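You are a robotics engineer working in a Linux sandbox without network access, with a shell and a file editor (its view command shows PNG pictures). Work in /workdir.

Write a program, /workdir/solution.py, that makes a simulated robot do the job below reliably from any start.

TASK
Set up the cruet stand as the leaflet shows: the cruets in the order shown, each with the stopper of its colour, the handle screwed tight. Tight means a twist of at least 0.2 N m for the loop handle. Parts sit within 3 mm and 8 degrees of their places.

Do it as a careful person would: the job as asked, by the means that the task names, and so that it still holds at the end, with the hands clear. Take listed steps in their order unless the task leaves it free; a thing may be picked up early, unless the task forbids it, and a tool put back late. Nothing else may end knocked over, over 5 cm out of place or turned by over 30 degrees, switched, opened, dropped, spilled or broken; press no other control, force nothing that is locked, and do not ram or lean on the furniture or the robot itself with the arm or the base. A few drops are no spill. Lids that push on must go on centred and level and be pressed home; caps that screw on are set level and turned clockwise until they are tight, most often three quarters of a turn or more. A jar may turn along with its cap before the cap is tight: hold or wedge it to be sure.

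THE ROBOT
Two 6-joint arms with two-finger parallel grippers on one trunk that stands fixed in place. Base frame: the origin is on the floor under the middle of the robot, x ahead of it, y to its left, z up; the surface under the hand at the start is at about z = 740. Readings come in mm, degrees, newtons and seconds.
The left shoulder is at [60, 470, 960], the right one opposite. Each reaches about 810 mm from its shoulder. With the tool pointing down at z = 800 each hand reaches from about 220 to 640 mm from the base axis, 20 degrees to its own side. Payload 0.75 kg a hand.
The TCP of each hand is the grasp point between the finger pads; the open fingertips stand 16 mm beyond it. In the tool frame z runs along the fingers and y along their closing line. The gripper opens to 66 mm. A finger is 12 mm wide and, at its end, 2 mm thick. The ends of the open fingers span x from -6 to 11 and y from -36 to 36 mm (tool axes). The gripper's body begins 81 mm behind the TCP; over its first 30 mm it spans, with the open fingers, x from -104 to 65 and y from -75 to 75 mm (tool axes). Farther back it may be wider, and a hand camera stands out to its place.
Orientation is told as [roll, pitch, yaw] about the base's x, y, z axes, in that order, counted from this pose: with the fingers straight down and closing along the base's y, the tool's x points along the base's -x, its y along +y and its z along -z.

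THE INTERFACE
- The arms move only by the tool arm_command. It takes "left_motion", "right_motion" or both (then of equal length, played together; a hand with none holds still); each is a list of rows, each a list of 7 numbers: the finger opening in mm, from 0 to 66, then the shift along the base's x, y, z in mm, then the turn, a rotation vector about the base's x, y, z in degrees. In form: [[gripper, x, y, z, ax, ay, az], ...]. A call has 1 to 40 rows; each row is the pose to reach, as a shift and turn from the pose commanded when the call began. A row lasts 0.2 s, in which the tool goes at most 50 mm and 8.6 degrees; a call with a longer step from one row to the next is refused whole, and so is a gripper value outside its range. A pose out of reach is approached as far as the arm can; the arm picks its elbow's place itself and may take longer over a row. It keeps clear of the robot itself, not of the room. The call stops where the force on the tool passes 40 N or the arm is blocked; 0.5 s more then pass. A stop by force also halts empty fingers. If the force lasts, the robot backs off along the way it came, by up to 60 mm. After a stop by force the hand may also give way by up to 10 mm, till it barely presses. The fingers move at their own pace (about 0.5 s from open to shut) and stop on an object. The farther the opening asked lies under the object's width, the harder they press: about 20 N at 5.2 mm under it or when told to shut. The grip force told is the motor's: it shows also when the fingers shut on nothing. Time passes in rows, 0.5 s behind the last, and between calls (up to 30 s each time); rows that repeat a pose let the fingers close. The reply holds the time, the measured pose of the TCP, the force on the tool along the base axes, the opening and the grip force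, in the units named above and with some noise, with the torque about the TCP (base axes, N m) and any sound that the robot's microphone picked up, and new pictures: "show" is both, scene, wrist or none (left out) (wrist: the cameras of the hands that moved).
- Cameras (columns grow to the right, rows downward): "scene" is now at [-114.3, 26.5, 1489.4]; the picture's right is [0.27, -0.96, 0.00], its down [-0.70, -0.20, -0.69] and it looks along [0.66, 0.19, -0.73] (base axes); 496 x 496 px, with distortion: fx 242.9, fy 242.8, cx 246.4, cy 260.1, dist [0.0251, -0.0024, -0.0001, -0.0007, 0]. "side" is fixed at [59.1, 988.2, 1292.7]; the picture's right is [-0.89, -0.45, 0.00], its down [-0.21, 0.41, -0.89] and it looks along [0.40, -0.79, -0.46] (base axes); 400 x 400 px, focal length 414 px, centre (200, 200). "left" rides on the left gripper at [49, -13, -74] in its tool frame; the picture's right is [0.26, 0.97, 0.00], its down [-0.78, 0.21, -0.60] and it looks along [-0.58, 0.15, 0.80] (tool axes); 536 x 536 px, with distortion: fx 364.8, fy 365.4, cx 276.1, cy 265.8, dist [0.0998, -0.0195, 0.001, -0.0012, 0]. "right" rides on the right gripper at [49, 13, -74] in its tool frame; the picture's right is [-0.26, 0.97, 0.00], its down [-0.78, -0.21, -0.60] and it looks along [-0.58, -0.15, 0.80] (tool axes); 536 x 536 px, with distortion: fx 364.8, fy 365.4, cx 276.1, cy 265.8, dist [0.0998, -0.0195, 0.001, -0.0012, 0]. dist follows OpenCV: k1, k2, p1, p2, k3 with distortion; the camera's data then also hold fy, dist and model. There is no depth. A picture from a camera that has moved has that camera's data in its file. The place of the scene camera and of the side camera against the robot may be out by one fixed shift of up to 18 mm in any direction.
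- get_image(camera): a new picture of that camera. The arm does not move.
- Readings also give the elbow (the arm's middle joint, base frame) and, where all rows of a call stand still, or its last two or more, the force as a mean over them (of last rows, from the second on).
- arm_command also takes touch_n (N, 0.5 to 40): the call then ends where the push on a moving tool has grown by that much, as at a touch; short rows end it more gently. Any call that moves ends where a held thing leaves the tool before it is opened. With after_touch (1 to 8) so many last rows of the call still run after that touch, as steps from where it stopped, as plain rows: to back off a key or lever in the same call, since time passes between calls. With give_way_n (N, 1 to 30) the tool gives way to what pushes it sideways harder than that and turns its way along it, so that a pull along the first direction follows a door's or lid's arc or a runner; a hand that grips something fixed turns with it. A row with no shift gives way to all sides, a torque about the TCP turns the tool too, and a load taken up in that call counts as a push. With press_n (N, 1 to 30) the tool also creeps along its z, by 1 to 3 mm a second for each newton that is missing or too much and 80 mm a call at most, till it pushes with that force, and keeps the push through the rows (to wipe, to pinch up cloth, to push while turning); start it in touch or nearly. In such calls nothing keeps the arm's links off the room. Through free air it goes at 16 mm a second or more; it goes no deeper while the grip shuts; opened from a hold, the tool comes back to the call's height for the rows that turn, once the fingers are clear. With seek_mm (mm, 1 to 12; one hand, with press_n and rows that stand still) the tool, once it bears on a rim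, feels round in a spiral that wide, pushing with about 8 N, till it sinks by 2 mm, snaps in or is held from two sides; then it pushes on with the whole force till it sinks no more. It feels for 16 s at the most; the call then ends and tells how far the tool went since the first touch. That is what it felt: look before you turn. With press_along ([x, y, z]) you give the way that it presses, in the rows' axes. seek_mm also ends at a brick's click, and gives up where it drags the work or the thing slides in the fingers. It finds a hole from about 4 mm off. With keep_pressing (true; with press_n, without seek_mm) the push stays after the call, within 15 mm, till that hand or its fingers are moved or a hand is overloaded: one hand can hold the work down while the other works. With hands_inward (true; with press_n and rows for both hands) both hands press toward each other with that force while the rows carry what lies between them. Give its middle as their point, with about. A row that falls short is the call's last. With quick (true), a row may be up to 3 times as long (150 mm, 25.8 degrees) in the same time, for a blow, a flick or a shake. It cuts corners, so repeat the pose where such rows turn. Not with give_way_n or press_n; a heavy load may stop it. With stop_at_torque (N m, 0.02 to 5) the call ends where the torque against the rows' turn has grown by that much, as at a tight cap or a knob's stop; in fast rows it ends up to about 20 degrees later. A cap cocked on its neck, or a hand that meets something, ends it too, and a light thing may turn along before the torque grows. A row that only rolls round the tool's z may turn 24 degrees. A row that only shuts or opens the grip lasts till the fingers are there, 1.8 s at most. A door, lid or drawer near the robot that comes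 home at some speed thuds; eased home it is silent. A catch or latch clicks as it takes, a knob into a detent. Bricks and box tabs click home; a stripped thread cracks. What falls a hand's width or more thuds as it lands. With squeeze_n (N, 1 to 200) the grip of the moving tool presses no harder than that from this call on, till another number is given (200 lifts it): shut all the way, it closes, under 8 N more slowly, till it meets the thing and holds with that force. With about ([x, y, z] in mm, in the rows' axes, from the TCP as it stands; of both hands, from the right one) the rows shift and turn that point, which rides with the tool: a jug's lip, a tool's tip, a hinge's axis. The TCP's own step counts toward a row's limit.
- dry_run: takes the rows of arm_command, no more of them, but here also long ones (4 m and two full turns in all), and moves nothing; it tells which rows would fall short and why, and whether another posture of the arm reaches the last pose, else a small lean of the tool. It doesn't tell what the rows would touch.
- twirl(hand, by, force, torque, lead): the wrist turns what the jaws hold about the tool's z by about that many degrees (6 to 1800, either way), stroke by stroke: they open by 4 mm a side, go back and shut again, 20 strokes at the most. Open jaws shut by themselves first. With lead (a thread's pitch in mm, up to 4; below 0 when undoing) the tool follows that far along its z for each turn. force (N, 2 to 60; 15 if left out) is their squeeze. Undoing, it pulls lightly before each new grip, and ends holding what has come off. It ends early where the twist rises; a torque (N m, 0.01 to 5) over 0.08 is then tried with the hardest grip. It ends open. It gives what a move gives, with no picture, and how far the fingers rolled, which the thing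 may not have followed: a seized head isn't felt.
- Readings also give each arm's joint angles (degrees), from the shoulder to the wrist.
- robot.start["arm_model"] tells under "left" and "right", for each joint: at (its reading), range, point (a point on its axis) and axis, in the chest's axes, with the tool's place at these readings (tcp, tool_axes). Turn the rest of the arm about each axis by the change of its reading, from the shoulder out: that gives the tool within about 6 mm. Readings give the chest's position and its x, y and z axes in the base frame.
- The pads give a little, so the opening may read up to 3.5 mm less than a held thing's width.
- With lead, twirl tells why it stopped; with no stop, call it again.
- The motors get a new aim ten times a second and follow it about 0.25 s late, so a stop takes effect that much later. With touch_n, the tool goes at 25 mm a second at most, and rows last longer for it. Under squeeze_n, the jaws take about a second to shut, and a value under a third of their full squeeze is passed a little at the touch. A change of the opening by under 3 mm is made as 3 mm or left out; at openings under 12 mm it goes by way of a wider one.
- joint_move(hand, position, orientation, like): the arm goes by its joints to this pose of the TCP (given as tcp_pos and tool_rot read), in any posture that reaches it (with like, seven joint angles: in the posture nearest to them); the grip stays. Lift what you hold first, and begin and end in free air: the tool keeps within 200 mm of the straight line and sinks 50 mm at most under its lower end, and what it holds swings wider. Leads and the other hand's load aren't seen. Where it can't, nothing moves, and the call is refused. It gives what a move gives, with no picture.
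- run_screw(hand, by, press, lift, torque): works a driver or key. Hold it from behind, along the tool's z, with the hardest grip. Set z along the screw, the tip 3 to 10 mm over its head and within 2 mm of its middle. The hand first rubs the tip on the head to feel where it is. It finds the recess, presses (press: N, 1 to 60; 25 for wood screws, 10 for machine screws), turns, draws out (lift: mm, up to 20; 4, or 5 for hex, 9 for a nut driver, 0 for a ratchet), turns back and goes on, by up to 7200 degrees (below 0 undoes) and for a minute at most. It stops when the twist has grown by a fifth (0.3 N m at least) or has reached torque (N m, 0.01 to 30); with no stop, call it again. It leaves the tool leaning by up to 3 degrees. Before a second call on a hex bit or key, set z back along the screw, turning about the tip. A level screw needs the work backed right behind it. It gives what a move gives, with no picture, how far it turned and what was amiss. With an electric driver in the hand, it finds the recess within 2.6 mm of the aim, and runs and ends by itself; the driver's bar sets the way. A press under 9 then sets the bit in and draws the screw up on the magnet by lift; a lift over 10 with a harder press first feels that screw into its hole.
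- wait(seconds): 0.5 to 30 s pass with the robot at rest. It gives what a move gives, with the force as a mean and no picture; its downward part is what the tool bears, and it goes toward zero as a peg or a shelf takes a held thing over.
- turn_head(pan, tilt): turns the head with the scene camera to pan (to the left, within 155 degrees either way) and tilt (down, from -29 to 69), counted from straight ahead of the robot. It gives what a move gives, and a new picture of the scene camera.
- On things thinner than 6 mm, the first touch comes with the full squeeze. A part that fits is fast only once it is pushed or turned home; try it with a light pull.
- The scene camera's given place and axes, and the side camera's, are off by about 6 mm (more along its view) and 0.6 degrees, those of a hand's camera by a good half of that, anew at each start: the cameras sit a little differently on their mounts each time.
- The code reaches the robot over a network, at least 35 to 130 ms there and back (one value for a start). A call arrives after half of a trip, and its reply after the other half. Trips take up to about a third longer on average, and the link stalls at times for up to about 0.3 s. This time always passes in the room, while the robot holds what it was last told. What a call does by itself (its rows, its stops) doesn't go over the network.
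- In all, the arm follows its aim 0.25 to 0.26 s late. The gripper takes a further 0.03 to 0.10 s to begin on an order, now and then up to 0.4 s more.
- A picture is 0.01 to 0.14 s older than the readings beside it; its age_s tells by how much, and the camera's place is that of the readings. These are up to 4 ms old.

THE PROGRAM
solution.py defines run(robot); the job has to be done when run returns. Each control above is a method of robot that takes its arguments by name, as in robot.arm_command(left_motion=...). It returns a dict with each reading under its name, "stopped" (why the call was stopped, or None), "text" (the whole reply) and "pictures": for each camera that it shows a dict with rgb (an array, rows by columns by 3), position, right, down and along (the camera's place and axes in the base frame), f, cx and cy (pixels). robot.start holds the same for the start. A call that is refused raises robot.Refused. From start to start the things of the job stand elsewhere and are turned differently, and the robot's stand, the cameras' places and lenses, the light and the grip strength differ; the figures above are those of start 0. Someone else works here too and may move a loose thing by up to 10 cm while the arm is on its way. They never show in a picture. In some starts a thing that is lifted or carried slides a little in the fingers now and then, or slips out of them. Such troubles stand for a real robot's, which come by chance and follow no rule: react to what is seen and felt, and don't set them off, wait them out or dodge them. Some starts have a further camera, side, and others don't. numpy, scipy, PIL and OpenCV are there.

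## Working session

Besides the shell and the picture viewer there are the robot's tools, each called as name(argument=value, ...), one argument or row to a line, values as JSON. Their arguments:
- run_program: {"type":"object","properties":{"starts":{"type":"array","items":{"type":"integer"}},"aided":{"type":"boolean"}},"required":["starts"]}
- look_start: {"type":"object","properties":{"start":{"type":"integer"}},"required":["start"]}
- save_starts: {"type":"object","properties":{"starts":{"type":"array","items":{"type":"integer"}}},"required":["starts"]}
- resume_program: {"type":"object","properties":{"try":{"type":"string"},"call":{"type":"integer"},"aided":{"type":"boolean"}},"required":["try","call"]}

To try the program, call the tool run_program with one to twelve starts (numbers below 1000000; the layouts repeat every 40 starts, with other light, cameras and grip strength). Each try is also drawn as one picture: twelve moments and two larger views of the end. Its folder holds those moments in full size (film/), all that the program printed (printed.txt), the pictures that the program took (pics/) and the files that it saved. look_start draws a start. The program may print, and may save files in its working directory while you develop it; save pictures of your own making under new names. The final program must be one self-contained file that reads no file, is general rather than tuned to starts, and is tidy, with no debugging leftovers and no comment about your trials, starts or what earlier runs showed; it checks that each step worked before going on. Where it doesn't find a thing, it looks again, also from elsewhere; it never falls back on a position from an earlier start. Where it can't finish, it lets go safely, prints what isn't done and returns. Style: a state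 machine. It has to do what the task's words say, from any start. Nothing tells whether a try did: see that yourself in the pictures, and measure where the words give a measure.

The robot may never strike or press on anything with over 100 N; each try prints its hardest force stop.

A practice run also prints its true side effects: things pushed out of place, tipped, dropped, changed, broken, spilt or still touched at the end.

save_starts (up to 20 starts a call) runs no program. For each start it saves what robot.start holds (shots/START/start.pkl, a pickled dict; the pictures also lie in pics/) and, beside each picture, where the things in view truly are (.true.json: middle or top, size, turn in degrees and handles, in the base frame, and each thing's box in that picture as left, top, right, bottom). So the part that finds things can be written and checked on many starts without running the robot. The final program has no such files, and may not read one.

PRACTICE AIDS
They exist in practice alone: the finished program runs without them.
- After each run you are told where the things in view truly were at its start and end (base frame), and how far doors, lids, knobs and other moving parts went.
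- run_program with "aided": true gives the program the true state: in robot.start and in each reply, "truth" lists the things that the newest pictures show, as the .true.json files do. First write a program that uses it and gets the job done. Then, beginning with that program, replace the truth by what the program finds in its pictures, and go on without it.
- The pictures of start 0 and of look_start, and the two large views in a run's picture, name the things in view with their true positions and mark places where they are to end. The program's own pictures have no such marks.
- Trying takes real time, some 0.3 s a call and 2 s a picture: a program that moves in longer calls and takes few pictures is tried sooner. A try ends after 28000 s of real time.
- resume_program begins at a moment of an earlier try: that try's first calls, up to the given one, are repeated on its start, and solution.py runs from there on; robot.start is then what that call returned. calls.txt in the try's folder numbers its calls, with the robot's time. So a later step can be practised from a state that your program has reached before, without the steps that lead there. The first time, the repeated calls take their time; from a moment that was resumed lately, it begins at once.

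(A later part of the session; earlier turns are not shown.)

```bash
cd /workdir && wc -l src/*.py && cat src/a_geom.py src/b_solids.py src/c_parts.py
```

```text
  157 src/a_geom.py
  142 src/b_solids.py
   75 src/c_parts.py
  172 src/d_view.py
  175 src/e_arm.py
  102 src/f_world.py
  135 src/g_find.py
  181 src/h_scene.py
  222 src/i_plan.py
  522 src/j_job.py
 1883 total
import contextlib
import functools
import itertools

import cv2
import numpy as np
from scipy import ndimage
from scipy.spatial import ConvexHull
from scipy.spatial.distance import cdist
from scipy.spatial.transform import Rotation

# ---------------------------------------------------------------- geometry

UP = np.array([0.0, 0.0, 1.0])
TOOL_DOWN = np.diag([-1.0, 1.0, -1.0])


def unit(v):
    v = np.asarray(v, float)
    return v / np.maximum(np.linalg.norm(v, axis=-1, keepdims=True), 1e-12)


def norm(v):
    return float(np.linalg.norm(v))


def wrap(angle, period=360.0):
    return (angle + period / 2) % period - period / 2


def rot(vector):
    """Rotation matrix of a rotation vector in degrees."""
    return cv2.Rodrigues(np.radians(np.asarray(vector, float)))[0]


def rotvec(matrix):
    return Rotation.from_matrix(matrix).as_rotvec(degrees=True)


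def rot_axis(index, angle):
    c, s = np.cos(np.radians(angle)), np.sin(np.radians(angle))
    i, j = (index + 1) % 3, (index + 2) % 3
    matrix = np.eye(3)
    matrix[i, i], matrix[i, j], matrix[j, i], matrix[j, j] = c, -s, s, c
    return matrix


def swing(a, b):
    """The least rotation that takes direction a to direction b."""
    axis = np.cross(unit(a), unit(b))
    return rot(unit(axis) * np.degrees(np.arctan2(norm(axis), unit(a) @ unit(b))))


def angle_between(a, b):
    return float(np.degrees(np.arccos(np.clip(unit(a) @ unit(b), -1, 1))))


def heading(v):
    return float(np.degrees(np.arctan2(v[1], v[0])))


def direction(angle):
    return rot_axis(2, angle)[:, 0]


class Pose:
    """A rigid placement: rotation R and position p."""

    def __init__(self, p=(0, 0, 0), R=None):
        self.p = np.array(p, float)
        self.R = np.eye(3) if R is None else np.array(R, float)

    def __matmul__(self, other):
        return Pose(self.p + self.R @ other.p, self.R @ other.R)

    def __call__(self, points):
        return np.asarray(points, float) @ self.R.T + self.p

    @property
    def axis(self):
        return self.R[:, 2]

    def inverse(self):
        return Pose(-self.R.T @ self.p, self.R.T)

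    def shifted(self, shift):
        return Pose(self.p + shift, self.R)

    def raised(self, height):
        return self.shifted(UP * height)

    def turned(self, turn, about=None):
        about = self.p if about is None else about
        return Pose(about + turn @ (self.p - about), turn @ self.R)

    def toward(self, other, share):
        return Pose(self.p + share * (other.p - self.p), rot(share * rotvec(other.R @ self.R.T)) @ self.R)


def tool_axes(yaw, tilt=0.0):
    """Fingers down, closing line level, leaning by tilt so that they point along the heading yaw."""
    return rot_axis(2, yaw) @ rot_axis(1, -tilt) @ TOOL_DOWN


# ---------------------------------------------------------------- kinematics

UPPER_ARM = np.array([60.0, 0.0, 300.0])
FOREARM, HAND = 300.0, 199.7
FLANGE_TO_TOOL = np.array([[0.0, 0, 1], [0, 1, 0], [-1, 0, 0]])
JOINT_LOW = np.array([-175.0, -104, 2, -175, -105, -175])
JOINT_HIGH = np.array([175.0, 70, 178, 175, 126, 175])


class Chain:
    """The six joints of one arm."""

    def __init__(self, side):
        self.sign = -1.0 if side == "left" else 1.0
        self.shoulder = np.array([60.0, -470.0 * self.sign, 960.0])

    def links(self, q):
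        """Each joint's point and axis, and the tool's pose."""
        R1 = rot_axis(2, self.sign * q[0])
        R2 = R1 @ rot_axis(1, q[1])
        R3 = R2 @ rot_axis(1, q[2] - 90)
        R5 = R3 @ rot_axis(0, self.sign * q[3]) @ rot_axis(1, q[4])
        R6 = R5 @ rot_axis(0, self.sign * q[5])
        elbow = self.shoulder + R2 @ UPPER_ARM
        wrist = elbow + R3[:, 0] * FOREARM
        points = np.array([self.shoulder, self.shoulder, elbow, wrist, wrist, wrist])
        axes = np.array([self.sign * UP, R1[:, 1], R1[:, 1], self.sign * R3[:, 0], R5[:, 1], self.sign * R5[:, 0]])
        return points, axes, Pose(wrist + R6[:, 0] * HAND, R6 @ FLANGE_TO_TOOL)

    def forward(self, q):
        return self.links(q)[2]

    def inverse(self, pose, near=None):
        """Joint angles for a tool pose (wrist bent forward, or as in near); None out of reach."""
        d = pose.p - HAND * pose.axis - self.shoulder
        radius, span, upper = np.hypot(d[0], d[1]), norm(d), norm(UPPER_ARM)
        if not 60 < span < upper + FOREARM - 0.05:
            return None
        lift = np.arccos((upper ** 2 + span ** 2 - FOREARM ** 2) / (2 * upper * span))
        bend = np.arccos((upper ** 2 + FOREARM ** 2 - span ** 2) / (2 * upper * FOREARM))
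        offset = np.degrees(np.arctan2(UPPER_ARM[0], UPPER_ARM[2]))
        q = np.zeros(6)
        q[0] = self.sign * heading(d)
        q[1] = 90 - np.degrees(np.arctan2(d[2], radius) + lift) - offset
        q[2] = 180 - np.degrees(bend) + offset
        M = (rot_axis(2, self.sign * q[0]) @ rot_axis(1, q[1] + q[2] - 90)).T @ pose.R @ FLANGE_TO_TOOL.T
        q[3] = self.sign * np.degrees(np.arctan2(M[1, 0], -M[2, 0]))
        q[4] = np.degrees(np.arccos(np.clip(M[0, 0], -1, 1)))
        q[5] = self.sign * np.degrees(np.arctan2(M[0, 1], M[0, 2]))
        if near is None:
            return q
        options = [q, q * [1, 1, 1, 1, -1, 1] + [0, 0, 0, 180, 0, 180]]
        return min((near + wrap(o - near) for o in options), key=lambda o: norm(o - near))


# ---------------------------------------------------------------- solids and their edges

class Lathe:
    """A solid of revolution. The profile (radius, height) runs anticlockwise; creases are its drawn corners."""

    CELL = 0.25

    def __init__(self, profile, creases=(), place=None, spacing=2.5):
        self.profile = np.array(profile, float)
        self.place = place or Pose()
        r, z = self.profile.T
        self.low, self.size = z.min(), np.array([r.max(), np.ptp(z)])
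        self.centre = self.place([0, 0, self.low + self.size[1] / 2])
        self.reach = float(np.hypot(self.size[0], self.size[1] / 2))
        self.section = np.zeros((self.size[::-1] / self.CELL + 4).astype(int), np.uint8)
        outline = (self.profile - [0, self.low]) / self.CELL + [0, 1]
        cv2.fillPoly(self.section, [np.round(outline * 16).astype(np.int32)], 1, shift=4)
        self.section = cv2.erode(self.section, np.ones((3, 3), np.uint8)).astype(bool)
        step = np.roll(self.profile, -1, 0) - self.profile
        corners = [(k, a) for k in range(len(r)) if r[k] > 0
                   for a in np.linspace(0, 2 * np.pi, int(2 * np.pi * r[k] / spacing) + 4, endpoint=False)]
        counts = np.maximum(np.round(np.linalg.norm(step, axis=1) / spacing), 1).astype(int)
        sides = [(k, (i + 0.5) / n, s) for k, n in enumerate(counts) if r[k] + np.roll(r, -1)[k] > 0
                 for i in range(n) for s in (-1, 1)]
        self.corner, self.corner_angle = np.array([c[0] for c in corners]), np.array([c[1] for c in corners])
        self.side, self.side_share, self.side_sign = (np.array(column) for column in zip(*sides))
        self.crease = np.isin(self.corner, list(creases))

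    def edges(self, eye):
        """Points, tangents and outward normals of the edges; which are outline, and which are drawn at all."""
        eye = self.place.inverse()(eye)
        distance, bearing = max(np.hypot(eye[0], eye[1]), 1e-6), np.arctan2(eye[1], eye[0])
        step = np.roll(self.profile, -1, 0) - self.profile
        normal = unit(step[:, ::-1] * [1, -1])

        def spun(rz, angle):
            return np.c_[rz[:, 0] * np.cos(angle), rz[:, 0] * np.sin(angle), rz[:, 1]]

        k, angle = self.corner, self.corner_angle
        points = spun(self.profile[k], angle)
        before, after = spun(normal[k - 1], angle), spun(normal[k], angle)
        front_before, front_after = ((before * (eye - points)).sum(1) > 0), ((after * (eye - points)).sum(1) > 0)
        convex = (normal[k - 1] * step[k]).sum(1) < 0
        outline = (front_before != front_after) & convex
        drawn = outline | (self.crease & front_before & front_after)
        rims = points, np.c_[-np.sin(angle), np.cos(angle), 0 * angle], unit(before + after), outline, drawn

        k = self.side
        rz = self.profile[k] + step[k] * self.side_share[:, None]
        slope = normal[k, 1] / np.where(abs(normal[k, 0]) < 1e-9, 1e-9, normal[k, 0])
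        cosine = (rz[:, 0] - slope * (eye[2] - rz[:, 1])) / distance
        angle = bearing + self.side_sign * np.arccos(np.clip(cosine, -1, 1))
        drawn = (abs(cosine) < 1) & (normal[k, 0] > 0)
        limbs = spun(rz, angle), spun(unit(step[k]), angle), spun(normal[k], angle), drawn, drawn

        points, tangents, normals, outline, drawn = (np.concatenate(pair) for pair in zip(rims, limbs))
        return self.place(points), tangents @ self.place.R.T, normals @ self.place.R.T, outline, drawn

    def pieces(self):
        """Sets of points whose convex hulls together make up the solid's surface."""
        angles = np.arange(20) * np.pi / 10
        circles = [self.place(np.c_[r * np.cos(angles), r * np.sin(angles), z + 0 * angles]) for r, z in self.profile]
        return [np.r_[a, b] for a, b in zip(circles, circles[1:])]

    def hides(self, eye, points):
        hidden = np.zeros(len(points), bool)
        length = np.linalg.norm(points - eye, axis=1)
        rays = (points - eye) / length[:, None]
        middle = rays @ (self.centre - eye)
        half = np.sqrt(np.maximum(self.reach ** 2 - norm(self.centre - eye) ** 2 + middle ** 2, 0))
        first, last = middle - half, np.minimum(middle + half, length - 0.3)
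        near = (half > 0) & (last > first)
        if near.any():
            depth = first[near, None] + (last - first)[near, None] * np.linspace(0, 1, 32)
            local = self.place.inverse()(eye) + (rays[near] @ self.place.R)[:, None] * depth[..., None]
            rows = np.clip((local[..., 2] - self.low) / self.CELL + 1.5, 0, self.section.shape[0] - 1).astype(int)
            columns = np.minimum(np.hypot(local[..., 0], local[..., 1]) / self.CELL + 0.5, self.section.shape[1] - 1)
            hidden[near] = self.section[rows, columns.astype(int)].any(1)
        return hidden


class Wire:
    """Straight edges, each from one point to another."""

    def __init__(self, segments, spacing=1.5):
        self.segments = np.array(segments, float)
        counts = np.linalg.norm(self.segments[:, 1] - self.segments[:, 0], axis=1) // spacing + 1
        self.index = np.repeat(np.arange(len(counts)), counts.astype(int))
        self.share = np.concatenate([(np.arange(n) + 0.5) / n for n in counts])[:, None]

    def edges(self, eye):
        a, b = self.segments[self.index, 0], self.segments[self.index, 1]
        drawn = np.ones(len(a), bool)
        return a + self.share * (b - a), unit(b - a), np.zeros_like(a), ~drawn, drawn

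    def pieces(self):
        return []

    def hides(self, eye, points):
        return np.zeros(len(points), bool)


class Convex(Wire):
    """The convex hull of some corners, with the given straight edges."""

    def __init__(self, corners, segments=None, spacing=1.5):
        super().__init__([corners[:2]] if segments is None else segments, spacing)
        self.corners, self.planes = corners, ConvexHull(corners).equations

    def pieces(self):
        return [np.linspace(self.corners[:, None], self.corners[None], 7).reshape(-1, 3)]

    def hides(self, eye, points):
        start = self.planes[:, :3] @ eye + self.planes[:, 3] + 0.15
        rate = (points - eye) @ self.planes[:, :3].T
        cross = -start / np.where(abs(rate) < 1e-9, 1e-9, rate)
        return np.where(rate < 0, cross, 0).max(1) < np.where(rate >= 0, cross, 1).min(1)


class Shape:
    """A rigid thing made of solids. A round one looks the same however it is turned about its z."""

    def __init__(self, solids, middle, is_round=False):
        self.solids, self.middle, self.is_round = solids, np.array([0.0, 0.0, middle]), is_round
        self.pieces = [piece for solid in solids for piece in solid.pieces()]
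        self.area = np.ptp(np.concatenate(self.pieces), axis=0)[1:].prod()

    def edges(self, eye):
        return [np.concatenate(column) for column in zip(*(solid.edges(eye) for solid in self.solids))]

    def hides(self, eye, points):
        return np.any([solid.hides(eye, points) for solid in self.solids], axis=0)


def square(side, height):
    return np.array([[x * side / 2, y * side / 2, height] for x, y in ((1, 1), (-1, 1), (-1, -1), (1, -1))])


def loop_of(corners):
    return list(zip(corners, np.roll(corners, -1, 0)))


# ---------------------------------------------------------------- the parts and the fingers (mm)

TABLE = 740.0
DISC_TOP, FRAME_SEAT, POST_TOP, HANDLE_SEAT, STUD_TOP = 15.0, 41.5, 62.3, 63.6, 77.0
RING_OFFSET, RING_HEIGHT, HUB_HEIGHT = 33.0, 8.2, 22.0
CRUET_HEIGHT, PEG_LENGTH, BLOCK_HEIGHT = 90.0, 13.7, 24.0
LOOP_CENTRE, LOOP_RADIUS, LOOP_TUBE = 77.0, 19.0, 3.7
PLAN_VIEW_HEIGHT, PLAN_VIEW_SETBACK, LEAFLET_HEIGHT = 62.0, 33.0, 270.0
RINGS = [np.array([x * RING_OFFSET, y * RING_OFFSET, 0]) for x, y in ((1, 1), (1, -1), (-1, -1), (-1, 1))]  # clockwise


def make_box(low, high, spacing):
    return Convex(np.r_[low, high], loop_of(low) + loop_of(high) + list(zip(low, high)), spacing)


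POST = make_box(square(9.5, FRAME_SEAT), square(9.5, POST_TOP), 1.0)


def make_stand(*post):
    return Shape([*post,
        Lathe([(0, 0), (72.3, 0), (73.4, 12.6), (72.2, DISC_TOP), (0, DISC_TOP)], [2, 3], spacing=4),
        Lathe([(0, DISC_TOP), (13, DISC_TOP), (8, 20.8), (8, 38.4), (11.1, 39.4), (11.1, FRAME_SEAT), (0, FRAME_SEAT)],
              [1, 5], spacing=2),
        Lathe([(0, POST_TOP), (2.6, POST_TOP), (2.6, 76.4), (2, STUD_TOP), (0, STUD_TOP)], spacing=1.5)], 40)


def make_frame():
    ring = [(19.8, 0), (23.5, 0), (23.5, RING_HEIGHT), (21, RING_HEIGHT), (19.8, 6.7)]
    hub = [(0, 0), (11.6, 0), (11.6, 21.4), (11, HUB_HEIGHT), (0, HUB_HEIGHT)]
    return Shape([Lathe(ring, [2, 3], Pose(centre), spacing=3) for centre in RINGS]
                 + [Lathe(hub, [3], spacing=2), Wire(loop_of(square(10.1, HUB_HEIGHT + 0.01)))], 10)


def make_cruet():
    return Shape([Lathe([(0, 0), (16.8, 0), (18.6, 2.7), (18.6, 51.7), (16.6, 60.4), (9.9, 69.3), (9.8, 73.5),
                         (9.8, 84.9), (11.2, 88), (11.2, CRUET_HEIGHT), (7.1, CRUET_HEIGHT), (6, 88.8), (6, 70),
                         (0, 70)], [9, 11], spacing=2)], 50, is_round=True)


def make_stopper():
    return Shape([Lathe([(0, 0), (4.5, 0), (5.3, 1.3), (5.3, PEG_LENGTH), (8.7, PEG_LENGTH), (8.7, 15.7), (5.4, 16.6),
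                         (10.2, 20.8), (10.2, 31), (4, 38), (2.9, 39.5), (0, 39.5)], [9, 10], spacing=1.2)],
                 20, is_round=True)


def make_handle():
    angles = np.arange(16) * np.pi / 8
    stem = [(3, 0), (13.9, 0), (13.9, 3.1), (7.3, 8.1), (5, 45.1), (7.9, 52.2), (4.2, 59.6), (0, 59.6), (0, 12), (3, 12)]
    tube = np.c_[LOOP_RADIUS + LOOP_TUBE * np.cos(angles), LOOP_TUBE * np.sin(angles)]
    return Shape([Lathe(stem, [0, 1, 2, 3], spacing=2),
                  Lathe(tube, place=Pose([0, 0, LOOP_CENTRE], rot_axis(1, 90)), spacing=2)], 50)


def make_block():
    return Shape([make_box(square(1, 0) * [200, 45, 1], square(1, BLOCK_HEIGHT) * [200, 45, 1], 3.0)], 12)


SHAPES = {"stand": make_stand(), "frame": make_frame(), "cruet": make_cruet(), "stopper": make_stopper(),
          "handle": make_handle(), "block": make_block()}

FINGER_TIP = np.array([[8.8, -0.15, 16], [-1.2, -0.15, 16], [8.8, 1.35, 16], [-1.2, 1.35, 16]])
FINGER_BACK = np.array([[24, 5.35, -45], [-22.1, 5.35, -45], [21.3, 27.15, -45], [-22.1, 27.15, -45]])


def make_fingers(opening, swell=0.0):
    """The two wedges in the tool's frame, grown by swell on every side."""
    grow = swell * np.array([[1, -1, 1], [-1, -1, 1], [1, 1, 1], [-1, 1, 1]])
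    wedges = []
    for side in (1, -1):
        tip, back = ((corners + grow + [0, opening / 2, 0]) * [1, side, 1] for corners in (FINGER_TIP, FINGER_BACK))
        drawn = [(tip[0], tip[1]), (tip[1], back[1]), (tip[2], tip[2] + 0.6 * (back[2] - tip[2]))]
        wedges.append(Convex(np.r_[tip, tip + 1.5 * (back - tip)], drawn))
    return Shape(wedges, 0)
```

```bash
cd /workdir && cat src/e_arm.py
```

```text
# ---------------------------------------------------------------- moving an arm

class Setback(Exception):
    """A step did not work out; the job looks again and goes on."""


class Arm:
    """One arm. Its joints read wrong by an offset, and by a small part that holds only near one posture."""

    def __init__(self, robot, side):
        self.robot, self.side, self.chain = robot, side, Chain(side)
        self.read(robot.start)
        self.offset, self.local, self.anchor = np.zeros(6), np.zeros(6), self.reading
        self.relax()
        self.opening, self.held = 66.0, None
        self.mount, self.mount_match = find_mount(robot.start["pictures"][side], self.pose, self.width)

    def read(self, reply):
        turn = Rotation.from_euler("xyz", reply[self.side + "_tool_rot"], degrees=True).as_matrix()
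        coarse = np.array(reply[self.side + "_joint angles"])[[0, 1, 3, 4, 5, 6]]
        fine = self.chain.inverse(Pose(reply[self.side + "_tcp_pos"], turn @ TOOL_DOWN), coarse)
        self.reading = coarse if fine is None or abs(fine - coarse).max() > 0.5 else fine
        self.reply, self.width = reply, reply[self.side + "_gripper_width"]
        self.force, self.moment = np.array(reply[self.side + "_force"]), np.array(reply[self.side + "_moment"])

    def memory(self, reading):
        return np.exp(-abs(reading - self.anchor).max() / 30)

    def corrected(self, reading):
        return reading + self.offset + self.local * self.memory(reading)

    @property
    def angles(self):
        return self.corrected(self.reading)

    @property
    def pose(self):
        return self.chain.forward(self.angles)

    @property
    def wound(self):
        """How far the last joint is turned clockwise."""
        return self.chain.sign * self.angles[5]

    def lead(self, angles, way):
        """By how much the commands lead the joints against friction and weight; way is 1 forward, -1 backward."""
        points, _, pose = self.chain.links(angles)
        masses = np.array([points[2], points[3], points[3] + 110 * pose.axis]) - points[0]
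        weight = masses @ direction(self.chain.sign * angles[0]) @ [0.5, 0.4, 1.0]
        backward = np.array([-0.15, -0.3 - 0.0026 * weight, -0.62, -0.2, -0.34, -0.08])
        forward = np.array([0.15, -0.1, 0.03, 0.17, 0.24, 0.16])
        return (forward + backward + way * (forward - backward)) / 2

    def follow(self, path, **options):
        """Plays true joint angles, a row each. Tells why it was stopped, if it was."""
        error, previous, surplus = self.angles - self.reading, self.angles, self.surplus
        poses = [self.chain.forward(self.command)]
        for angles in path:
            step, previous = angles - previous, angles
            self.way, surplus = np.clip(self.way + step / 0.03, -1, 1), surplus * np.exp(-abs(step) / 8)
            self.command = angles - error + self.lead(angles, self.way) + surplus
            last, pose = poses[-1], self.chain.forward(self.command)
            parts = int(max(norm(pose.p - last.p) / 48, norm(rotvec(pose.R @ last.R.T)) / 8.3)) + 1
            poses += [last.toward(pose, part / parts) for part in range(1, parts + 1)]
        for first in range(0, len(poses) - 1, 40):
            rows = [[float(v) for v in (self.opening, *(pose.p - poses[first].p), *rotvec(pose.R @ poses[first].R.T))]
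                    for pose in poses[first + 1:first + 41]]
            try:
                self.read(self.robot.arm_command(**{self.side + "_motion": rows}, **options))
            except self.robot.Refused as refusal:
                raise Setback("a move was refused: %s" % refusal) from refusal
            if self.reply["stopped"]:
                break
        self.surplus = np.clip(self.command - self.reading - self.lead(self.angles, self.way), -1.2, 1.2)
        stopped = self.reply["stopped"]
        if stopped or "press_n" in options:
            self.relax()
        return stopped

    def solve(self, pose, near=None):
        angles = self.chain.inverse(pose, self.angles if near is None else near)
        if angles is None:
            raise Setback("a pose is out of reach")
        return angles

    def line(self, target, step):
        """Joint angles along the straight way to a pose, slowing toward its end."""
        start, path = self.pose, [self.angles]
        count = int(max(norm(target.p - start.p) / step, norm(rotvec(target.R @ start.R.T)) / 6)) + 2
        for share in 1 - (1 - np.arange(1, count + 1) / count) ** 1.5:
            path.append(self.solve(start.toward(target, share), path[-1]))
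        return path[1:]

    def run(self, path):
        stopped = self.follow(path)
        if stopped:
            raise Setback("the %s arm was stopped: %s" % (self.side, stopped))
        if norm(self.chain.forward(path[-1]).p - self.pose.p) > 30:
            self.relax()
            raise Setback("the %s arm did not get there" % self.side)

    def go(self, target, step=25):
        self.run(self.line(target, step))

    def arc(self, goal, bulge=np.zeros(3)):
        """Joint angles on the way to these, all joints in step, with the middle shifted by bulge. None out of reach."""
        start, path = self.angles, []
        count = int(max((norm(self.chain.forward(goal).p - self.pose.p) + 2 * norm(bulge)) / 32, abs(goal - start).max() / 5.5)) + 3
        for phase in np.pi * np.arange(1, count + 1) / count:
            angles = start + (goal - start) * (1 - np.cos(phase)) / 2
            if bulge.any():
                angles = self.chain.inverse(self.chain.forward(angles).shifted(bulge * np.sin(phase)), angles)
                if angles is None or angles[4] < 12 or (angles < JOINT_LOW + 4).any() or (angles > JOINT_HIGH - 4).any():
                    return None
            path.append(angles)
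        return path

    def roll(self, angle, step):
        """Joint angles that turn the tool clockwise about its own axis by the last joint alone."""
        shares = np.linspace(0, 1, int(abs(angle) / step) + 1)[1:]
        return [self.angles + [0, 0, 0, 0, 0, self.chain.sign * angle * share] for share in shares]

    def carrying(self, point, shift, level=False):
        """Joint angles that shift a point of the tool by the large joints alone, since the wrist sticks and slips.

        A level shift leaves the height free and spares the shoulder, which has the most play."""
        angles, goal = self.angles, self.pose(point) + shift
        joints, ways = ([0, 2], [0, 1]) if level else ([0, 1, 2], [0, 1, 2])
        for _ in range(3):
            points, axes, pose = self.chain.links(angles)
            rates = np.radians(np.cross(axes, pose(point) - points))[np.ix_(joints, ways)]
            angles[joints] += np.linalg.solve(rates @ rates.T + 0.01 * np.eye(len(joints)), rates @ (goal - pose(point))[ways])
        return angles

    def settle(self, target, point=(0, 0, 0), within=0.6, height_within=2.5, tries=5):
        """Works a point of the tool to where it is when the tool has the target pose."""
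        for _ in range(2):
            if norm(rotvec(target.R @ self.pose.R.T)) > 1.5:
                self.run([self.solve(target)] * 2)
        for _ in range(tries):
            miss = target(point) - self.pose(point)
            if norm(miss[:2]) < within and abs(miss[2]) < height_within:
                break
            self.run([self.carrying(point, miss, level=abs(miss[2]) < height_within)] * 2)

    def relax(self):
        """Sets the command to where the arm is, so that it neither pushes nor springs."""
        position, turn, like = (self.reply[self.side + key] for key in ("_tcp_pos", "_tool_rot", "_joint angles"))
        self.command, self.way, self.surplus = self.reading, np.zeros(6), np.zeros(6)
        with contextlib.suppress(self.robot.Refused):
            self.read(self.robot.joint_move(hand=self.side, position=position, orientation=turn, like=like))

    def set_opening(self, opening, **options):
        self.opening = opening
        self.follow([self.angles] * 3, **options)

    def take_picture(self):
        self.follow([self.angles], show="wrist")
        return Shot(self, self.reply["pictures"][self.side])


class Shot(View):
    """A picture of a hand's camera. Its pose follows what is learnt of the arm's errors, also later on."""

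    def __init__(self, arm, picture):
        super().__init__(picture)
        self.arm, self.reading, self.width, self.tints, self.verdicts = arm, arm.reading, arm.width, None, {}
        self.locate()

    def locate(self):
        self.angles = self.arm.corrected(self.reading)
        self.tool = self.arm.chain.forward(self.angles)
        self.pose = self.tool @ self.arm.mount
```

```bash
cd /workdir && cat src/j_job.py
```

```text
# ---------------------------------------------------------------- the job, a state machine

STEPS = ("frame", "cruet", "stopper", "handle")
ENTRY = {"frame": STUD_TOP - FRAME_SEAT, "cruet": FRAME_SEAT + RING_HEIGHT - DISC_TOP, "stopper": PEG_LENGTH,
         "handle": STUD_TOP - HANDLE_SEAT}  # how far over its seat a part first meets the stand
THREAD = 3.6  # how far over its seat the handle rests on the thread
LOOKOUTS = [(330, 70, -15, -15), (420, 130, -15, 5), (390, 200, -5, -25), (430, 320, 15, -10), (380, 400, -15, -25)]
TIGHT, STROKE_END = 0.35, 100.0
MOST_SETBACKS, MOST_SURVEYS, MOST_MOVES = 25, 8, 90


class Job:
    """Each state is a method that returns the next state."""

    def __init__(self, robot):
        self.arms = [Arm(robot, "left"), Arm(robot, "right")]
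        self.stand, self.frame, self.handle, self.block = (Thing(kind) for kind in ("stand", "frame", "handle", "block"))
        self.cruets, self.stoppers = ({colour: Thing(kind, colour) for colour in TINTS} for kind in ("cruet", "stopper"))
        self.scene = Scene(self.arms, [*self.cruets.values(), self.stand, self.frame, self.block, *self.stoppers.values(), self.handle])
        self.arm, self.move, self.shots = self.arms[0], None, []
        self.first_ring, self.unchecked = 45.0, [self.handle, *self.stoppers.values()]
        self.tight, self.turned, self.frictions = False, 0.0, [0.1]
        self.setbacks = self.surveys = self.moves = 0

    def run(self):
        state = self.survey
        while state:
            try:
                state = self.step(state)
            except Setback as setback:
                print("Setback:", setback)
                self.setbacks += 1
                state = self.recover if self.setbacks < MOST_SETBACKS + 6 else self.finish

    def step(self, state):
        return state()

    # ------------------------------------------------------------ helpers

    def seat(self, thing, base=None):
        """Where a part belongs, going by the parts under it, or on a stand at base."""
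        stand = base or self.stand.pose
        floor = stand.p[2]
        if thing.kind in ("frame", "handle"):
            height = FRAME_SEAT if thing is self.frame else HANDLE_SEAT
            return Pose([*stand([0, 0, POST_TOP + 8])[:2], floor + height], spun(stand, 0).R)
        frame = self.frame.pose if self.frame.seated else stand
        first = np.argmax([frame.R @ ring @ direction(self.first_ring) for ring in RINGS])
        place = frame(RINGS[(first + self.scene.order.index(thing.colour)) % 4])
        if thing.kind == "cruet":
            return Pose([*place[:2], floor + DISC_TOP])
        cruet = self.cruets[thing.colour]
        mouth = cruet.pose([0, 0, CRUET_HEIGHT]) if cruet.seated else [*place[:2], floor + DISC_TOP + CRUET_HEIGHT]
        return Pose(mouth - PEG_LENGTH * UP)

    def sits(self, thing, pose, within):
        miss = pose.p - self.seat(thing).p
        return norm(miss[:2]) < 4 and miss[2] < within + THREAD * (thing is self.handle) and angle_between(pose.axis, UP) < 8

    def look(self):
        shot = self.arm.take_picture()
        self.scene.observe(shot)
        return shot

    def use(self, arm):
        """Parks the other arm, out to its own side."""
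        for other in self.arms:
            park = Pose([370, -440 * other.chain.sign, 1020], tool_axes(0))
            if other is not arm and norm(other.pose.p - park.p) > 70:
                other.opening = 66.0
                self.travel(other, park)
        self.arm = arm or self.arm

    def travel(self, arm, tool):
        """Swings to a tool pose, rising and drawing back on the way as far as needed."""
        start, goal = arm.angles, arm.chain.inverse(tool)
        if goal is None:
            raise Setback("a pose is out of reach")
        if self.scene.clutter is None:
            return arm.run(arm.arc(goal))
        terrain, points = Terrain(self.scene), hand_points(66)
        if arm.held:
            points = np.r_[points, arm.held.grip(np.concatenate(arm.held.shape.pieces))[::3]]
        best, least = None, np.inf
        for rise, back in itertools.product((0, 25, 50, 80, 120), (0, 30, 70)):
            path = arm.arc(goal, np.array([-back, 0, rise]))
            if path and (rise + back) / 60 < least:
                cost = (rise + back) / 60 + max(terrain.crowding(arm.chain.forward(q)(points), 1e3) for q in path[1:-1])
                best, least = (path, cost) if cost < least else (best, least)
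        if least > 1e3:
            raise Setback("there is no free way for the %s arm" % arm.side)
        arm.run(best)

    def rise(self, height):
        """Straight up to this height of the hand, or as near as the arm reaches."""
        for z in np.arange(height, self.arm.pose.p[2] + 5, -10):
            tool = Pose([*self.arm.pose.p[:2], z], self.arm.pose.R)
            if self.arm.chain.inverse(tool.raised(8)) is not None:
                return self.arm.go(tool, 15)

    def press_down(self, tool, arrived):
        """Down toward a tool pose until it has arrived or bears on something."""
        for touch in (10, 14):
            before = self.arm.pose.p[2]
            stopped = self.arm.follow(self.arm.line(tool, 2.5), touch_n=touch)
            self.check_hold()
            if not stopped or arrived() or before - self.arm.pose.p[2] < 1:
                break

    def check_hold(self):
        if self.arm.held and self.arm.width < self.move.grasp.width / 3:
            raise Setback("the %s slipped out of the fingers" % self.arm.held.name)

    def let_go(self, pose, opening):
        arm, thing = self.arm, self.arm.held
        arm.set_opening(opening)
        arm.held = None
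        self.scene.rest(thing, pose, 2, 5)
        self.scene.loosen([thing], 0, 0, 1.5 * thing.seated)

    def release(self, pose):
        """Lets the held thing go at this pose, and looks at it from above."""
        self.arm.relax()
        self.let_go(pose, self.move.grasp.opening)
        height = self.arm.pose.p[2]
        self.rise(height + 45)
        self.arm.set_opening(66.0)
        self.look()
        self.rise(height + LIFT)

    def waiting(self):
        return [thing for kind in STEPS for thing in self.scene.parts if thing.kind == kind and not thing.seated]

    def viewpoints(self, over, count):
        """Tool poses over the stand, the easiest first, each turned well away from those before it."""
        terrain = Terrain(self.scene, [self.stand])
        costs = {spin: terrain.tool_cost(self.arm, spun(self.stand.pose, spin) @ over, 66) for spin in ANY_SPIN}
        while count and self.stand.pose and min(costs.values()) < np.inf:
            count, spin = count - 1, min(costs, key=costs.get)
            costs = {other: cost + 3 * (abs(wrap(other - spin)) < 50) for other, cost in costs.items()}
            yield spun(self.stand.pose, spin) @ over

    # ------------------------------------------------------------ states

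    def survey(self):
        """Looks over the table with both hands, from other places each time, for all that is missing."""
        scene, shots = self.scene, []
        if self.surveys == MOST_SURVEYS:
            return self.finish
        shift, turn = [(0, 0, 0), (-20, 40, -20), (20, -10, -30)][self.surveys % 3], (0, 25, -20)[self.surveys % 3]
        self.surveys += 1
        for arm in self.arms:
            self.use(arm)
            arm.opening, mirror = 66.0, -arm.chain.sign
            for x, y, yaw, tilt in LOOKOUTS:
                self.travel(arm, Pose(np.add([x, y, 1000], shift) * [1, mirror, 1], tool_axes((yaw + turn) * mirror, tilt)))
                shots.append(arm.take_picture())
            if arm not in scene.table_colour:
                scene.table_colour[arm] = np.median([table_colour(shot, scene.blockers(shot)) for shot in shots[-5:]], axis=0)
        for shot in shots:
            scene.observe(shot)
        for thing in scene.things:
            if thing is self.block and not scene.order:
                scene.read_leaflet(shots)
            if not thing.pose:
                scene.find(thing, shots)
        self.shots += shots
        if not scene.order or not all(thing.pose for thing in scene.parts):
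            return self.survey
        if scene.clutter is None:
            scene.map_table(self.shots)
        self.shots = []
        return self.choose

    def choose(self):
        """Picks the next thing to do: the first of the leaflet's steps that isn't done."""
        scene, waiting = self.scene, self.waiting()
        self.moves += 1
        if self.moves > MOST_MOVES or self.setbacks > MOST_SETBACKS:
            return self.finish
        if not all(thing.pose for thing in scene.parts):
            return self.survey
        if self.tight and not waiting:
            return self.inspect
        worker = min(self.arms, key=lambda arm: norm(arm.chain.shoulder - self.frame.middle))
        if not waiting:
            self.move = plan_turn(self.handle, Terrain(scene, [self.handle]), self.arms)
        elif not self.frame.seated and screwing_cost(worker, self.stand.pose.p, Terrain(scene, scene.parts)) > 2.5:
            self.move = self.make_way(worker)
        elif not self.frame.seated and self.stand.shape is SHAPES["stand"]:
            self.use(worker)
            return self.study_post
        else:
            step = [thing for thing in waiting if thing.kind == waiting[0].kind]
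            step.sort(key=lambda thing: norm(thing.middle - self.stand.middle))
            moves = (plan_move(thing, self.seat(thing), Terrain(scene, [thing]), self.arms) for thing in step)
            self.move = (self.frame.seated and self.clear_ahead()) or next(filter(None, moves), None)
        if not self.move:
            raise Setback("no way to grasp the %s was found" % (waiting + [self.handle])[0].name)
        return self.approach

    def make_way(self, worker):
        """The slide of the stand into good reach, or first the move of a thing that lies in its way."""
        for _, way, blocking in slide_ways(self.stand, self.scene, worker)[:10]:
            move = plan_slide(self.stand, way, Terrain(self.scene, [self.stand] + blocking), self.arms)
            if move and blocking:
                thing, swept = blocking[0], [(self.stand.shape, Pose(point)) for point in way]
                move = plan_move(thing, self.seat(thing, move.destination), Terrain(self.scene, [thing]), self.arms,
                                 Terrain(self.scene, [thing], swept))
            if move:
                return move
        return None

    def clear_ahead(self):
        """The move of a thing that would be hard to get at once the cruets are on the stand."""
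        while self.unchecked:
            thing = self.unchecked.pop()
            later = [each for each in (*self.cruets.values(), *self.stoppers.values()) if each is not thing]
            now = Terrain(self.scene, [thing])
            loaded = Terrain(self.scene, [thing] + later, [(each.shape, self.seat(each)) for each in later])
            then = plan_move(thing, self.seat(thing), loaded, self.arms)
            if not then or then.cost > 12:
                move = plan_move(thing, self.seat(thing), now, self.arms, Terrain(self.scene, [thing], [(each.shape, self.seat(each)) for each in later]))
                if move and (not then or move.cost < then.cost - 2):
                    return move
        return None

    def study_post(self):
        """Looks at the square post from several sides until two views agree on how it is turned."""
        stand, arm, yaws, place = self.stand, self.arm, [], self.stand.middle
        arm.opening = 66.0
        for tool in self.viewpoints(GRASPS["stand"][0].pose.raised(50), 4):
            self.travel(arm, tool.raised(60))
            self.look()
            if not stand.pose or norm(stand.middle - place) > 20:
                return self.choose
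            arm.go(tool)
            shot = self.look()
            self.rise(tool.p[2] + 60)
            if not stand.pose:
                return self.choose
            yaw = self.scene.post_yaw(shot, stand)
            agreeing = [other for other, _ in yaws if abs(wrap(other - yaw, 90)) < 7]
            yaws.append((yaw, shot))
            self.scene.note("post", yaw)
            if agreeing:
                self.scene.give_post(stand, yaw + wrap(agreeing[0] - yaw, 90) / 2)
                for _, shot in yaws:
                    self.scene.enter(shot)
                    self.scene.follow(shot, stand)
                return self.choose
        raise Setback("the post could not be made out")

    def approach(self):
        """Brings the open fingers round the thing, looking on the way down whether it is still there."""
        move, thing, arm = self.move, self.move.thing, self.move.arm
        self.use(arm)
        planned, arm.opening = move.tool(), 66.0

        def still_there():
            shot = self.look()
            if thing.pose and thing.colour and arm.pose.p[2] > planned.p[2] + 60:
                self.scene.check_stance(shot, thing)
            return thing.pose and norm(move.tool().p - planned.p) < 20 and norm(rotvec(move.tool().R @ planned.R.T)) < 20

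        self.travel(arm, planned.raised(LIFT))
        if not still_there():
            return self.choose
        arm.go(move.tool().raised(40))
        if not still_there() or Terrain(self.scene, [thing]).crowding(move.tool()(hand_points(move.grasp.opening))) == np.inf:
            return self.withdraw
        planned, arm.opening = move.tool(), move.grasp.opening
        arm.go(planned.raised(28), 6)
        arm.settle(planned.raised(26), within=1.2, height_within=6)
        stopped = arm.follow(arm.line(planned, 4), touch_n=16)
        if stopped and arm.pose.p[2] > planned.p[2] + 5:
            raise Setback("the fingers met something over the %s" % thing.name)
        arm.settle(planned, within=1.0, height_within=1.5)
        if not still_there() or norm(move.tool().p - planned.p) > 7:
            return self.withdraw
        arm.settle(move.tool(), within=1.0, height_within=1.5)
        return self.grip

    def withdraw(self):
        self.rise(TABLE + 190)
        return self.choose

    def grip(self):
        arm, thing, grasp = self.arm, self.move.thing, self.move.grasp
        held = spun(thing.pose, self.move.spin)
        self.scene.note("grip", thing, arm.pose.inverse()(self.move.tool().p), rotvec(arm.pose.R @ self.move.tool().R.T))
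        arm.set_opening(0)
        if abs(arm.width - grasp.width) > 3:
            width = arm.width
            arm.set_opening(grasp.opening)
            raise Setback("the fingers closed to %.1f mm on the %s" % (width, thing.name))
        grip = arm.pose.inverse() @ held
        pads = grip([0, 0, grasp.height])
        thing.grip = grip.turned(swing(grip.axis, grip.axis * [1, 0, 1]), pads).shifted([0, -pads[1], 0])
        arm.held, thing.pose = thing, None
        if thing is self.stand or thing.seated:
            return self.slide if thing is self.stand else self.screw
        height = arm.pose.p[2]
        self.rise(height + 40)
        self.check_hold()
        self.look()
        self.rise(height + LIFT)
        return self.carry

    def slide(self):
        """Slides the stand over the table. It trails behind the command, so the hand goes on until it is there."""
        arm, stand, goal = self.arm, self.stand, self.move.destination.p
        aim = arm.pose.raised(3)
        for _ in range(4):
            miss = (goal - (arm.pose @ stand.grip).p) * [1, 1, 0]
            if norm(miss) < 6:
                break
            start, aim = aim, aim.shifted(miss)
            count = int(norm(miss) / 5) + 2
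            arm.run([arm.solve(start.toward(aim, k / count)) for k in range(1, count + 1)])
        arm.relax()
        self.look()
        pose = arm.pose @ stand.grip
        stand.shape = SHAPES["stand"]
        self.release(Pose([*pose.p[:2], TABLE]))
        return self.choose

    def carry(self):
        """Takes the held thing over its seat or its stop, or to another stop if the hand can't get there."""
        arm, thing, move = self.arm, self.arm.held, self.move
        self.check_hold()
        terrain, hold = Terrain(self.scene), (arm, thing.grip.inverse(), move.grasp.opening)
        cost = np.inf
        if move.destination:
            if terrain.free[cells(move.destination(thing.shape.middle))] > 20:
                cost, move.spin = terrain.best_spin(*hold, move.destination, spins(thing.kind, move.destination))
        elif self.stand.pose and move.tries < 3 and self.setbacks <= MOST_SETBACKS:
            cost, move.spin = terrain.best_spin(*hold, self.seat(thing), self.seat_spins(thing))
        if cost == np.inf:
            stops = [(*terrain.best_spin(*hold, stop, spins(thing.kind, stop)), stop) for stop in waysides(thing.kind, terrain)]
            cost, move.spin, move.destination = min(stops, key=lambda each: each[0] + 3 * is_lying(each[2]), default=(np.inf, 0, None))
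            if cost == np.inf:
                raise Setback("there is no place for the %s" % thing.name)
        self.travel(arm, self.tool_over(LIFT))
        return self.set_down if move.destination else self.insert

    def seat_spins(self, thing):
        """The handle goes on with the wrist wound back for a stroke."""
        if thing is not self.handle:
            return seat_spins(thing.kind)
        ahead = heading(self.stand.pose.p - self.arm.chain.shoulder) - heading(self.stand.pose.R[:, 0])
        return [ahead - turn for turn in (0, 20)]

    def tool_over(self, height):
        """The tool pose that has the held thing so high over where it is going."""
        thing = self.arm.held
        return spun(self.move.destination or self.seat(thing), self.move.spin).raised(height) @ thing.grip.inverse()

    def height_left(self):
        thing = self.arm.held
        return (self.arm.pose @ thing.grip).p[2] - (self.move.destination or self.seat(thing)).p[2]

    def set_down(self):
        arm, thing = self.arm, self.arm.held
        arm.go(self.tool_over(35))
        self.look()
        arm.go(self.tool_over(10), 8)
        arm.settle(self.tool_over(8), within=3, height_within=4)
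        self.press_down(self.tool_over(-4), lambda: self.height_left() < 1.5)
        if self.height_left() > 5:
            raise Setback("the %s met something over the table" % thing.name)
        pose = arm.pose @ thing.grip
        lying = is_lying(pose)
        self.release(resting(thing.kind, pose(thing.shape.middle), heading(pose.axis if lying else pose.R[:, 0]), lying))
        return self.choose

    def insert(self):
        """Lines the held part up with its seat by sight, lowers it and presses it home."""
        arm, thing = self.arm, self.arm.held
        entry, depth = ENTRY[thing.kind], THREAD * (thing is self.handle)
        self.move.tries += 1
        for height in (entry + 35, entry + 10):
            before = self.seat(thing).p
            arm.go(self.tool_over(height), 15)
            self.check_hold()
            self.look()
            if not self.stand.pose or norm(self.seat(thing).p - before) > 20:
                raise Setback("the stand is not where it was")
        arm.settle(self.tool_over(entry + 8), thing.grip.p, height_within=4)
        arm.go(self.tool_over(entry + 4), 4)
        arm.settle(self.tool_over(entry + 3), thing.grip.p)
        self.scene.note("entry", thing, (arm.pose @ thing.grip).p - self.seat(thing).p)
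        self.press_down(self.tool_over(depth - 6), lambda: self.height_left() < depth + 3)
        self.scene.note("down", thing, self.height_left())
        arm.follow([arm.angles] * 8, press_n=8, press_along=[0, 0, -1])
        self.scene.note("pressed", thing, self.height_left())
        if self.height_left() > depth + 3.5:
            arm.follow([arm.angles] * 4, press_n=8, seek_mm=3, press_along=[0, 0, -1])
            self.scene.note("sought", thing, self.height_left())
        self.check_hold()
        self.scene.loosen(self.scene.assembly(), 1, 1)
        self.look()
        pose = arm.pose @ thing.grip
        self.scene.note("in", thing, pose.p - self.seat(thing).p, angle_between(pose.axis, UP))
        if not self.sits(thing, pose, 2.5):
            raise Setback("the %s did not go home" % thing.name)
        thing.seated = True
        if thing is self.handle:
            self.turned = 0.0
            return self.screw
        self.release(spun(Pose([*pose.p[:2], self.seat(thing).p[2]], pose.R), 0))
        thing.seated = bool(thing.pose) and self.sits(thing, thing.pose, 2.5)
        if thing is self.frame and thing.seated:
            self.first_ring = heading(self.seat(self.cruets[self.scene.order[0]]).p - thing.pose.p)
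        return self.choose

    def turn_handle(self, angle, step, **options):
        before = self.arm.wound
        stopped = self.arm.follow(self.arm.roll(angle, step), **options)
        self.turned += self.arm.wound - before
        self.check_hold()
        return stopped

    def twist(self):
        """The torque against the clockwise turn, less what the wrist's friction makes of it."""
        return -self.arm.moment @ self.arm.pose.axis - np.median(self.frictions)

    def screw(self):
        """One clockwise stroke of the wrist with the handle, to its end or until the twist grows."""
        arm = self.arm
        pressing = {"press_n": 6} if self.turned > 360 * (THREAD + 1.5) else {}
        stopped = self.turn_handle(max(STROKE_END - arm.wound, 5), 5, stop_at_torque=TIGHT - 0.1, **pressing)
        self.scene.note("stroke", self.turned, bool(stopped), self.twist(), arm.width, arm.pose.p)
        if stopped or self.twist() > TIGHT / 2:
            return self.tighten
        self.frictions.append(-arm.moment @ arm.pose.axis)
        return self.regrip if self.turned < 360 * 3 * THREAD else self.finish

    def regrip(self):
        """Lets the handle go, winds the wrist back by a half turn and takes the loop again."""
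        arm, handle, move = self.arm, self.handle, self.move
        pose = Pose(self.seat(handle).raised(max(THREAD - self.turned / 360, 0)).p, (arm.pose @ handle.grip).R)
        self.let_go(spun(pose, 0), 62)
        arm.run(arm.roll(-180, 8))
        self.scene.loosen(self.scene.assembly(), 1.5, 2)
        self.look()
        move.spin = min((0, 180), key=lambda spin: norm(rotvec((spun(handle.pose, spin) @ move.grasp.pose).R @ arm.pose.R.T)))
        arm.settle(move.tool(), within=1.0, height_within=2.5)
        return self.grip

    def tighten(self):
        """Turns on by small steps until the wrist feels a twist well over what the task asks."""
        arm, handle = self.arm, self.handle
        while self.twist() < TIGHT:
            if arm.wound > STROKE_END + 35:
                return self.regrip
            before = self.turned
            if self.turn_handle(4, 2) or self.turned < before + 0.5:
                raise Setback("the wrist does not turn")
            self.scene.note("tighten", self.turned, self.twist(), arm.width)
        arm.relax()
        self.scene.loosen(self.scene.assembly(), 2, 4)
        self.look()
        pose = arm.pose @ handle.grip
        self.scene.note("tight", pose.p - self.seat(handle).p, angle_between(pose.axis, UP))
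        if self.turned < 360 * (THREAD - 2) and not self.sits(handle, pose, 2 - THREAD):
            self.turn_handle(-min(self.turned + 30, arm.wound + 150), 5)
            raise Setback("the handle jams on the thread")
        self.tight = True
        self.release(spun(Pose(self.seat(handle).p, pose.R), 0))
        return self.choose

    def inspect(self):
        """Looks the finished stand over from two sides."""
        verdicts = []
        for tool in self.viewpoints(Pose([0, 0, 205], tool_axes(0)), 2):
            self.travel(self.arm, tool)
            verdicts.append(self.look().verdicts)
        for thing in (*self.cruets.values(), *self.stoppers.values()):
            seen = [verdict.get(thing) for verdict in verdicts]
            self.scene.note("inspect", thing, tuple(seen), thing.pose.p - self.seat(thing).p, angle_between(thing.pose.axis, UP))
            thing.seated = self.sits(thing, thing.pose, 3)
            if seen == [False, False]:
                thing.pose, thing.seated = None, False
        return self.choose if self.waiting() else self.finish

    def recover(self):
        """After a setback: up and away, and on with the held thing or with a fresh look."""
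        arm, thing = self.arm, self.arm.held
        arm.relax()
        arm.set_opening(arm.opening)
        if thing and (thing is self.stand or thing.seated):
            self.let_go(spun(arm.pose @ thing.grip, 0), self.move.grasp.opening)
        elif thing and arm.width < self.move.grasp.width / 3:
            arm.held = None
        self.rise(max(TABLE + 190, min(arm.pose.p[2] + 70, 990)))
        self.scene.loosen(self.scene.assembly(), 2, 2)
        if not arm.held:
            arm.set_opening(66.0)
        if self.scene.clutter is None:
            return self.survey
        self.look()
        return self.carry if arm.held else self.choose

    def finish(self):
        """Lets go of whatever is still held where it finds a rest, takes the hands away and tells how things stand."""
        undone = ["the %s is not in its place" % thing.name for thing in self.waiting()]
        undone += ["the handle is not tight"] * (not self.tight)
        print("Not done: " + "; ".join(undone) if undone else "The cruet stand is set up.")
        with contextlib.suppress(Setback):
            if self.arm.held:
                self.arm.follow(self.arm.line(Pose([*self.arm.pose.p[:2], TABLE + 20], self.arm.pose.R), 4), touch_n=10)
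                self.arm.set_opening(62)
                self.arm.held = None
            self.rise(TABLE + 210)
            self.use(None)


def run(robot):
    Job(robot).run()
```

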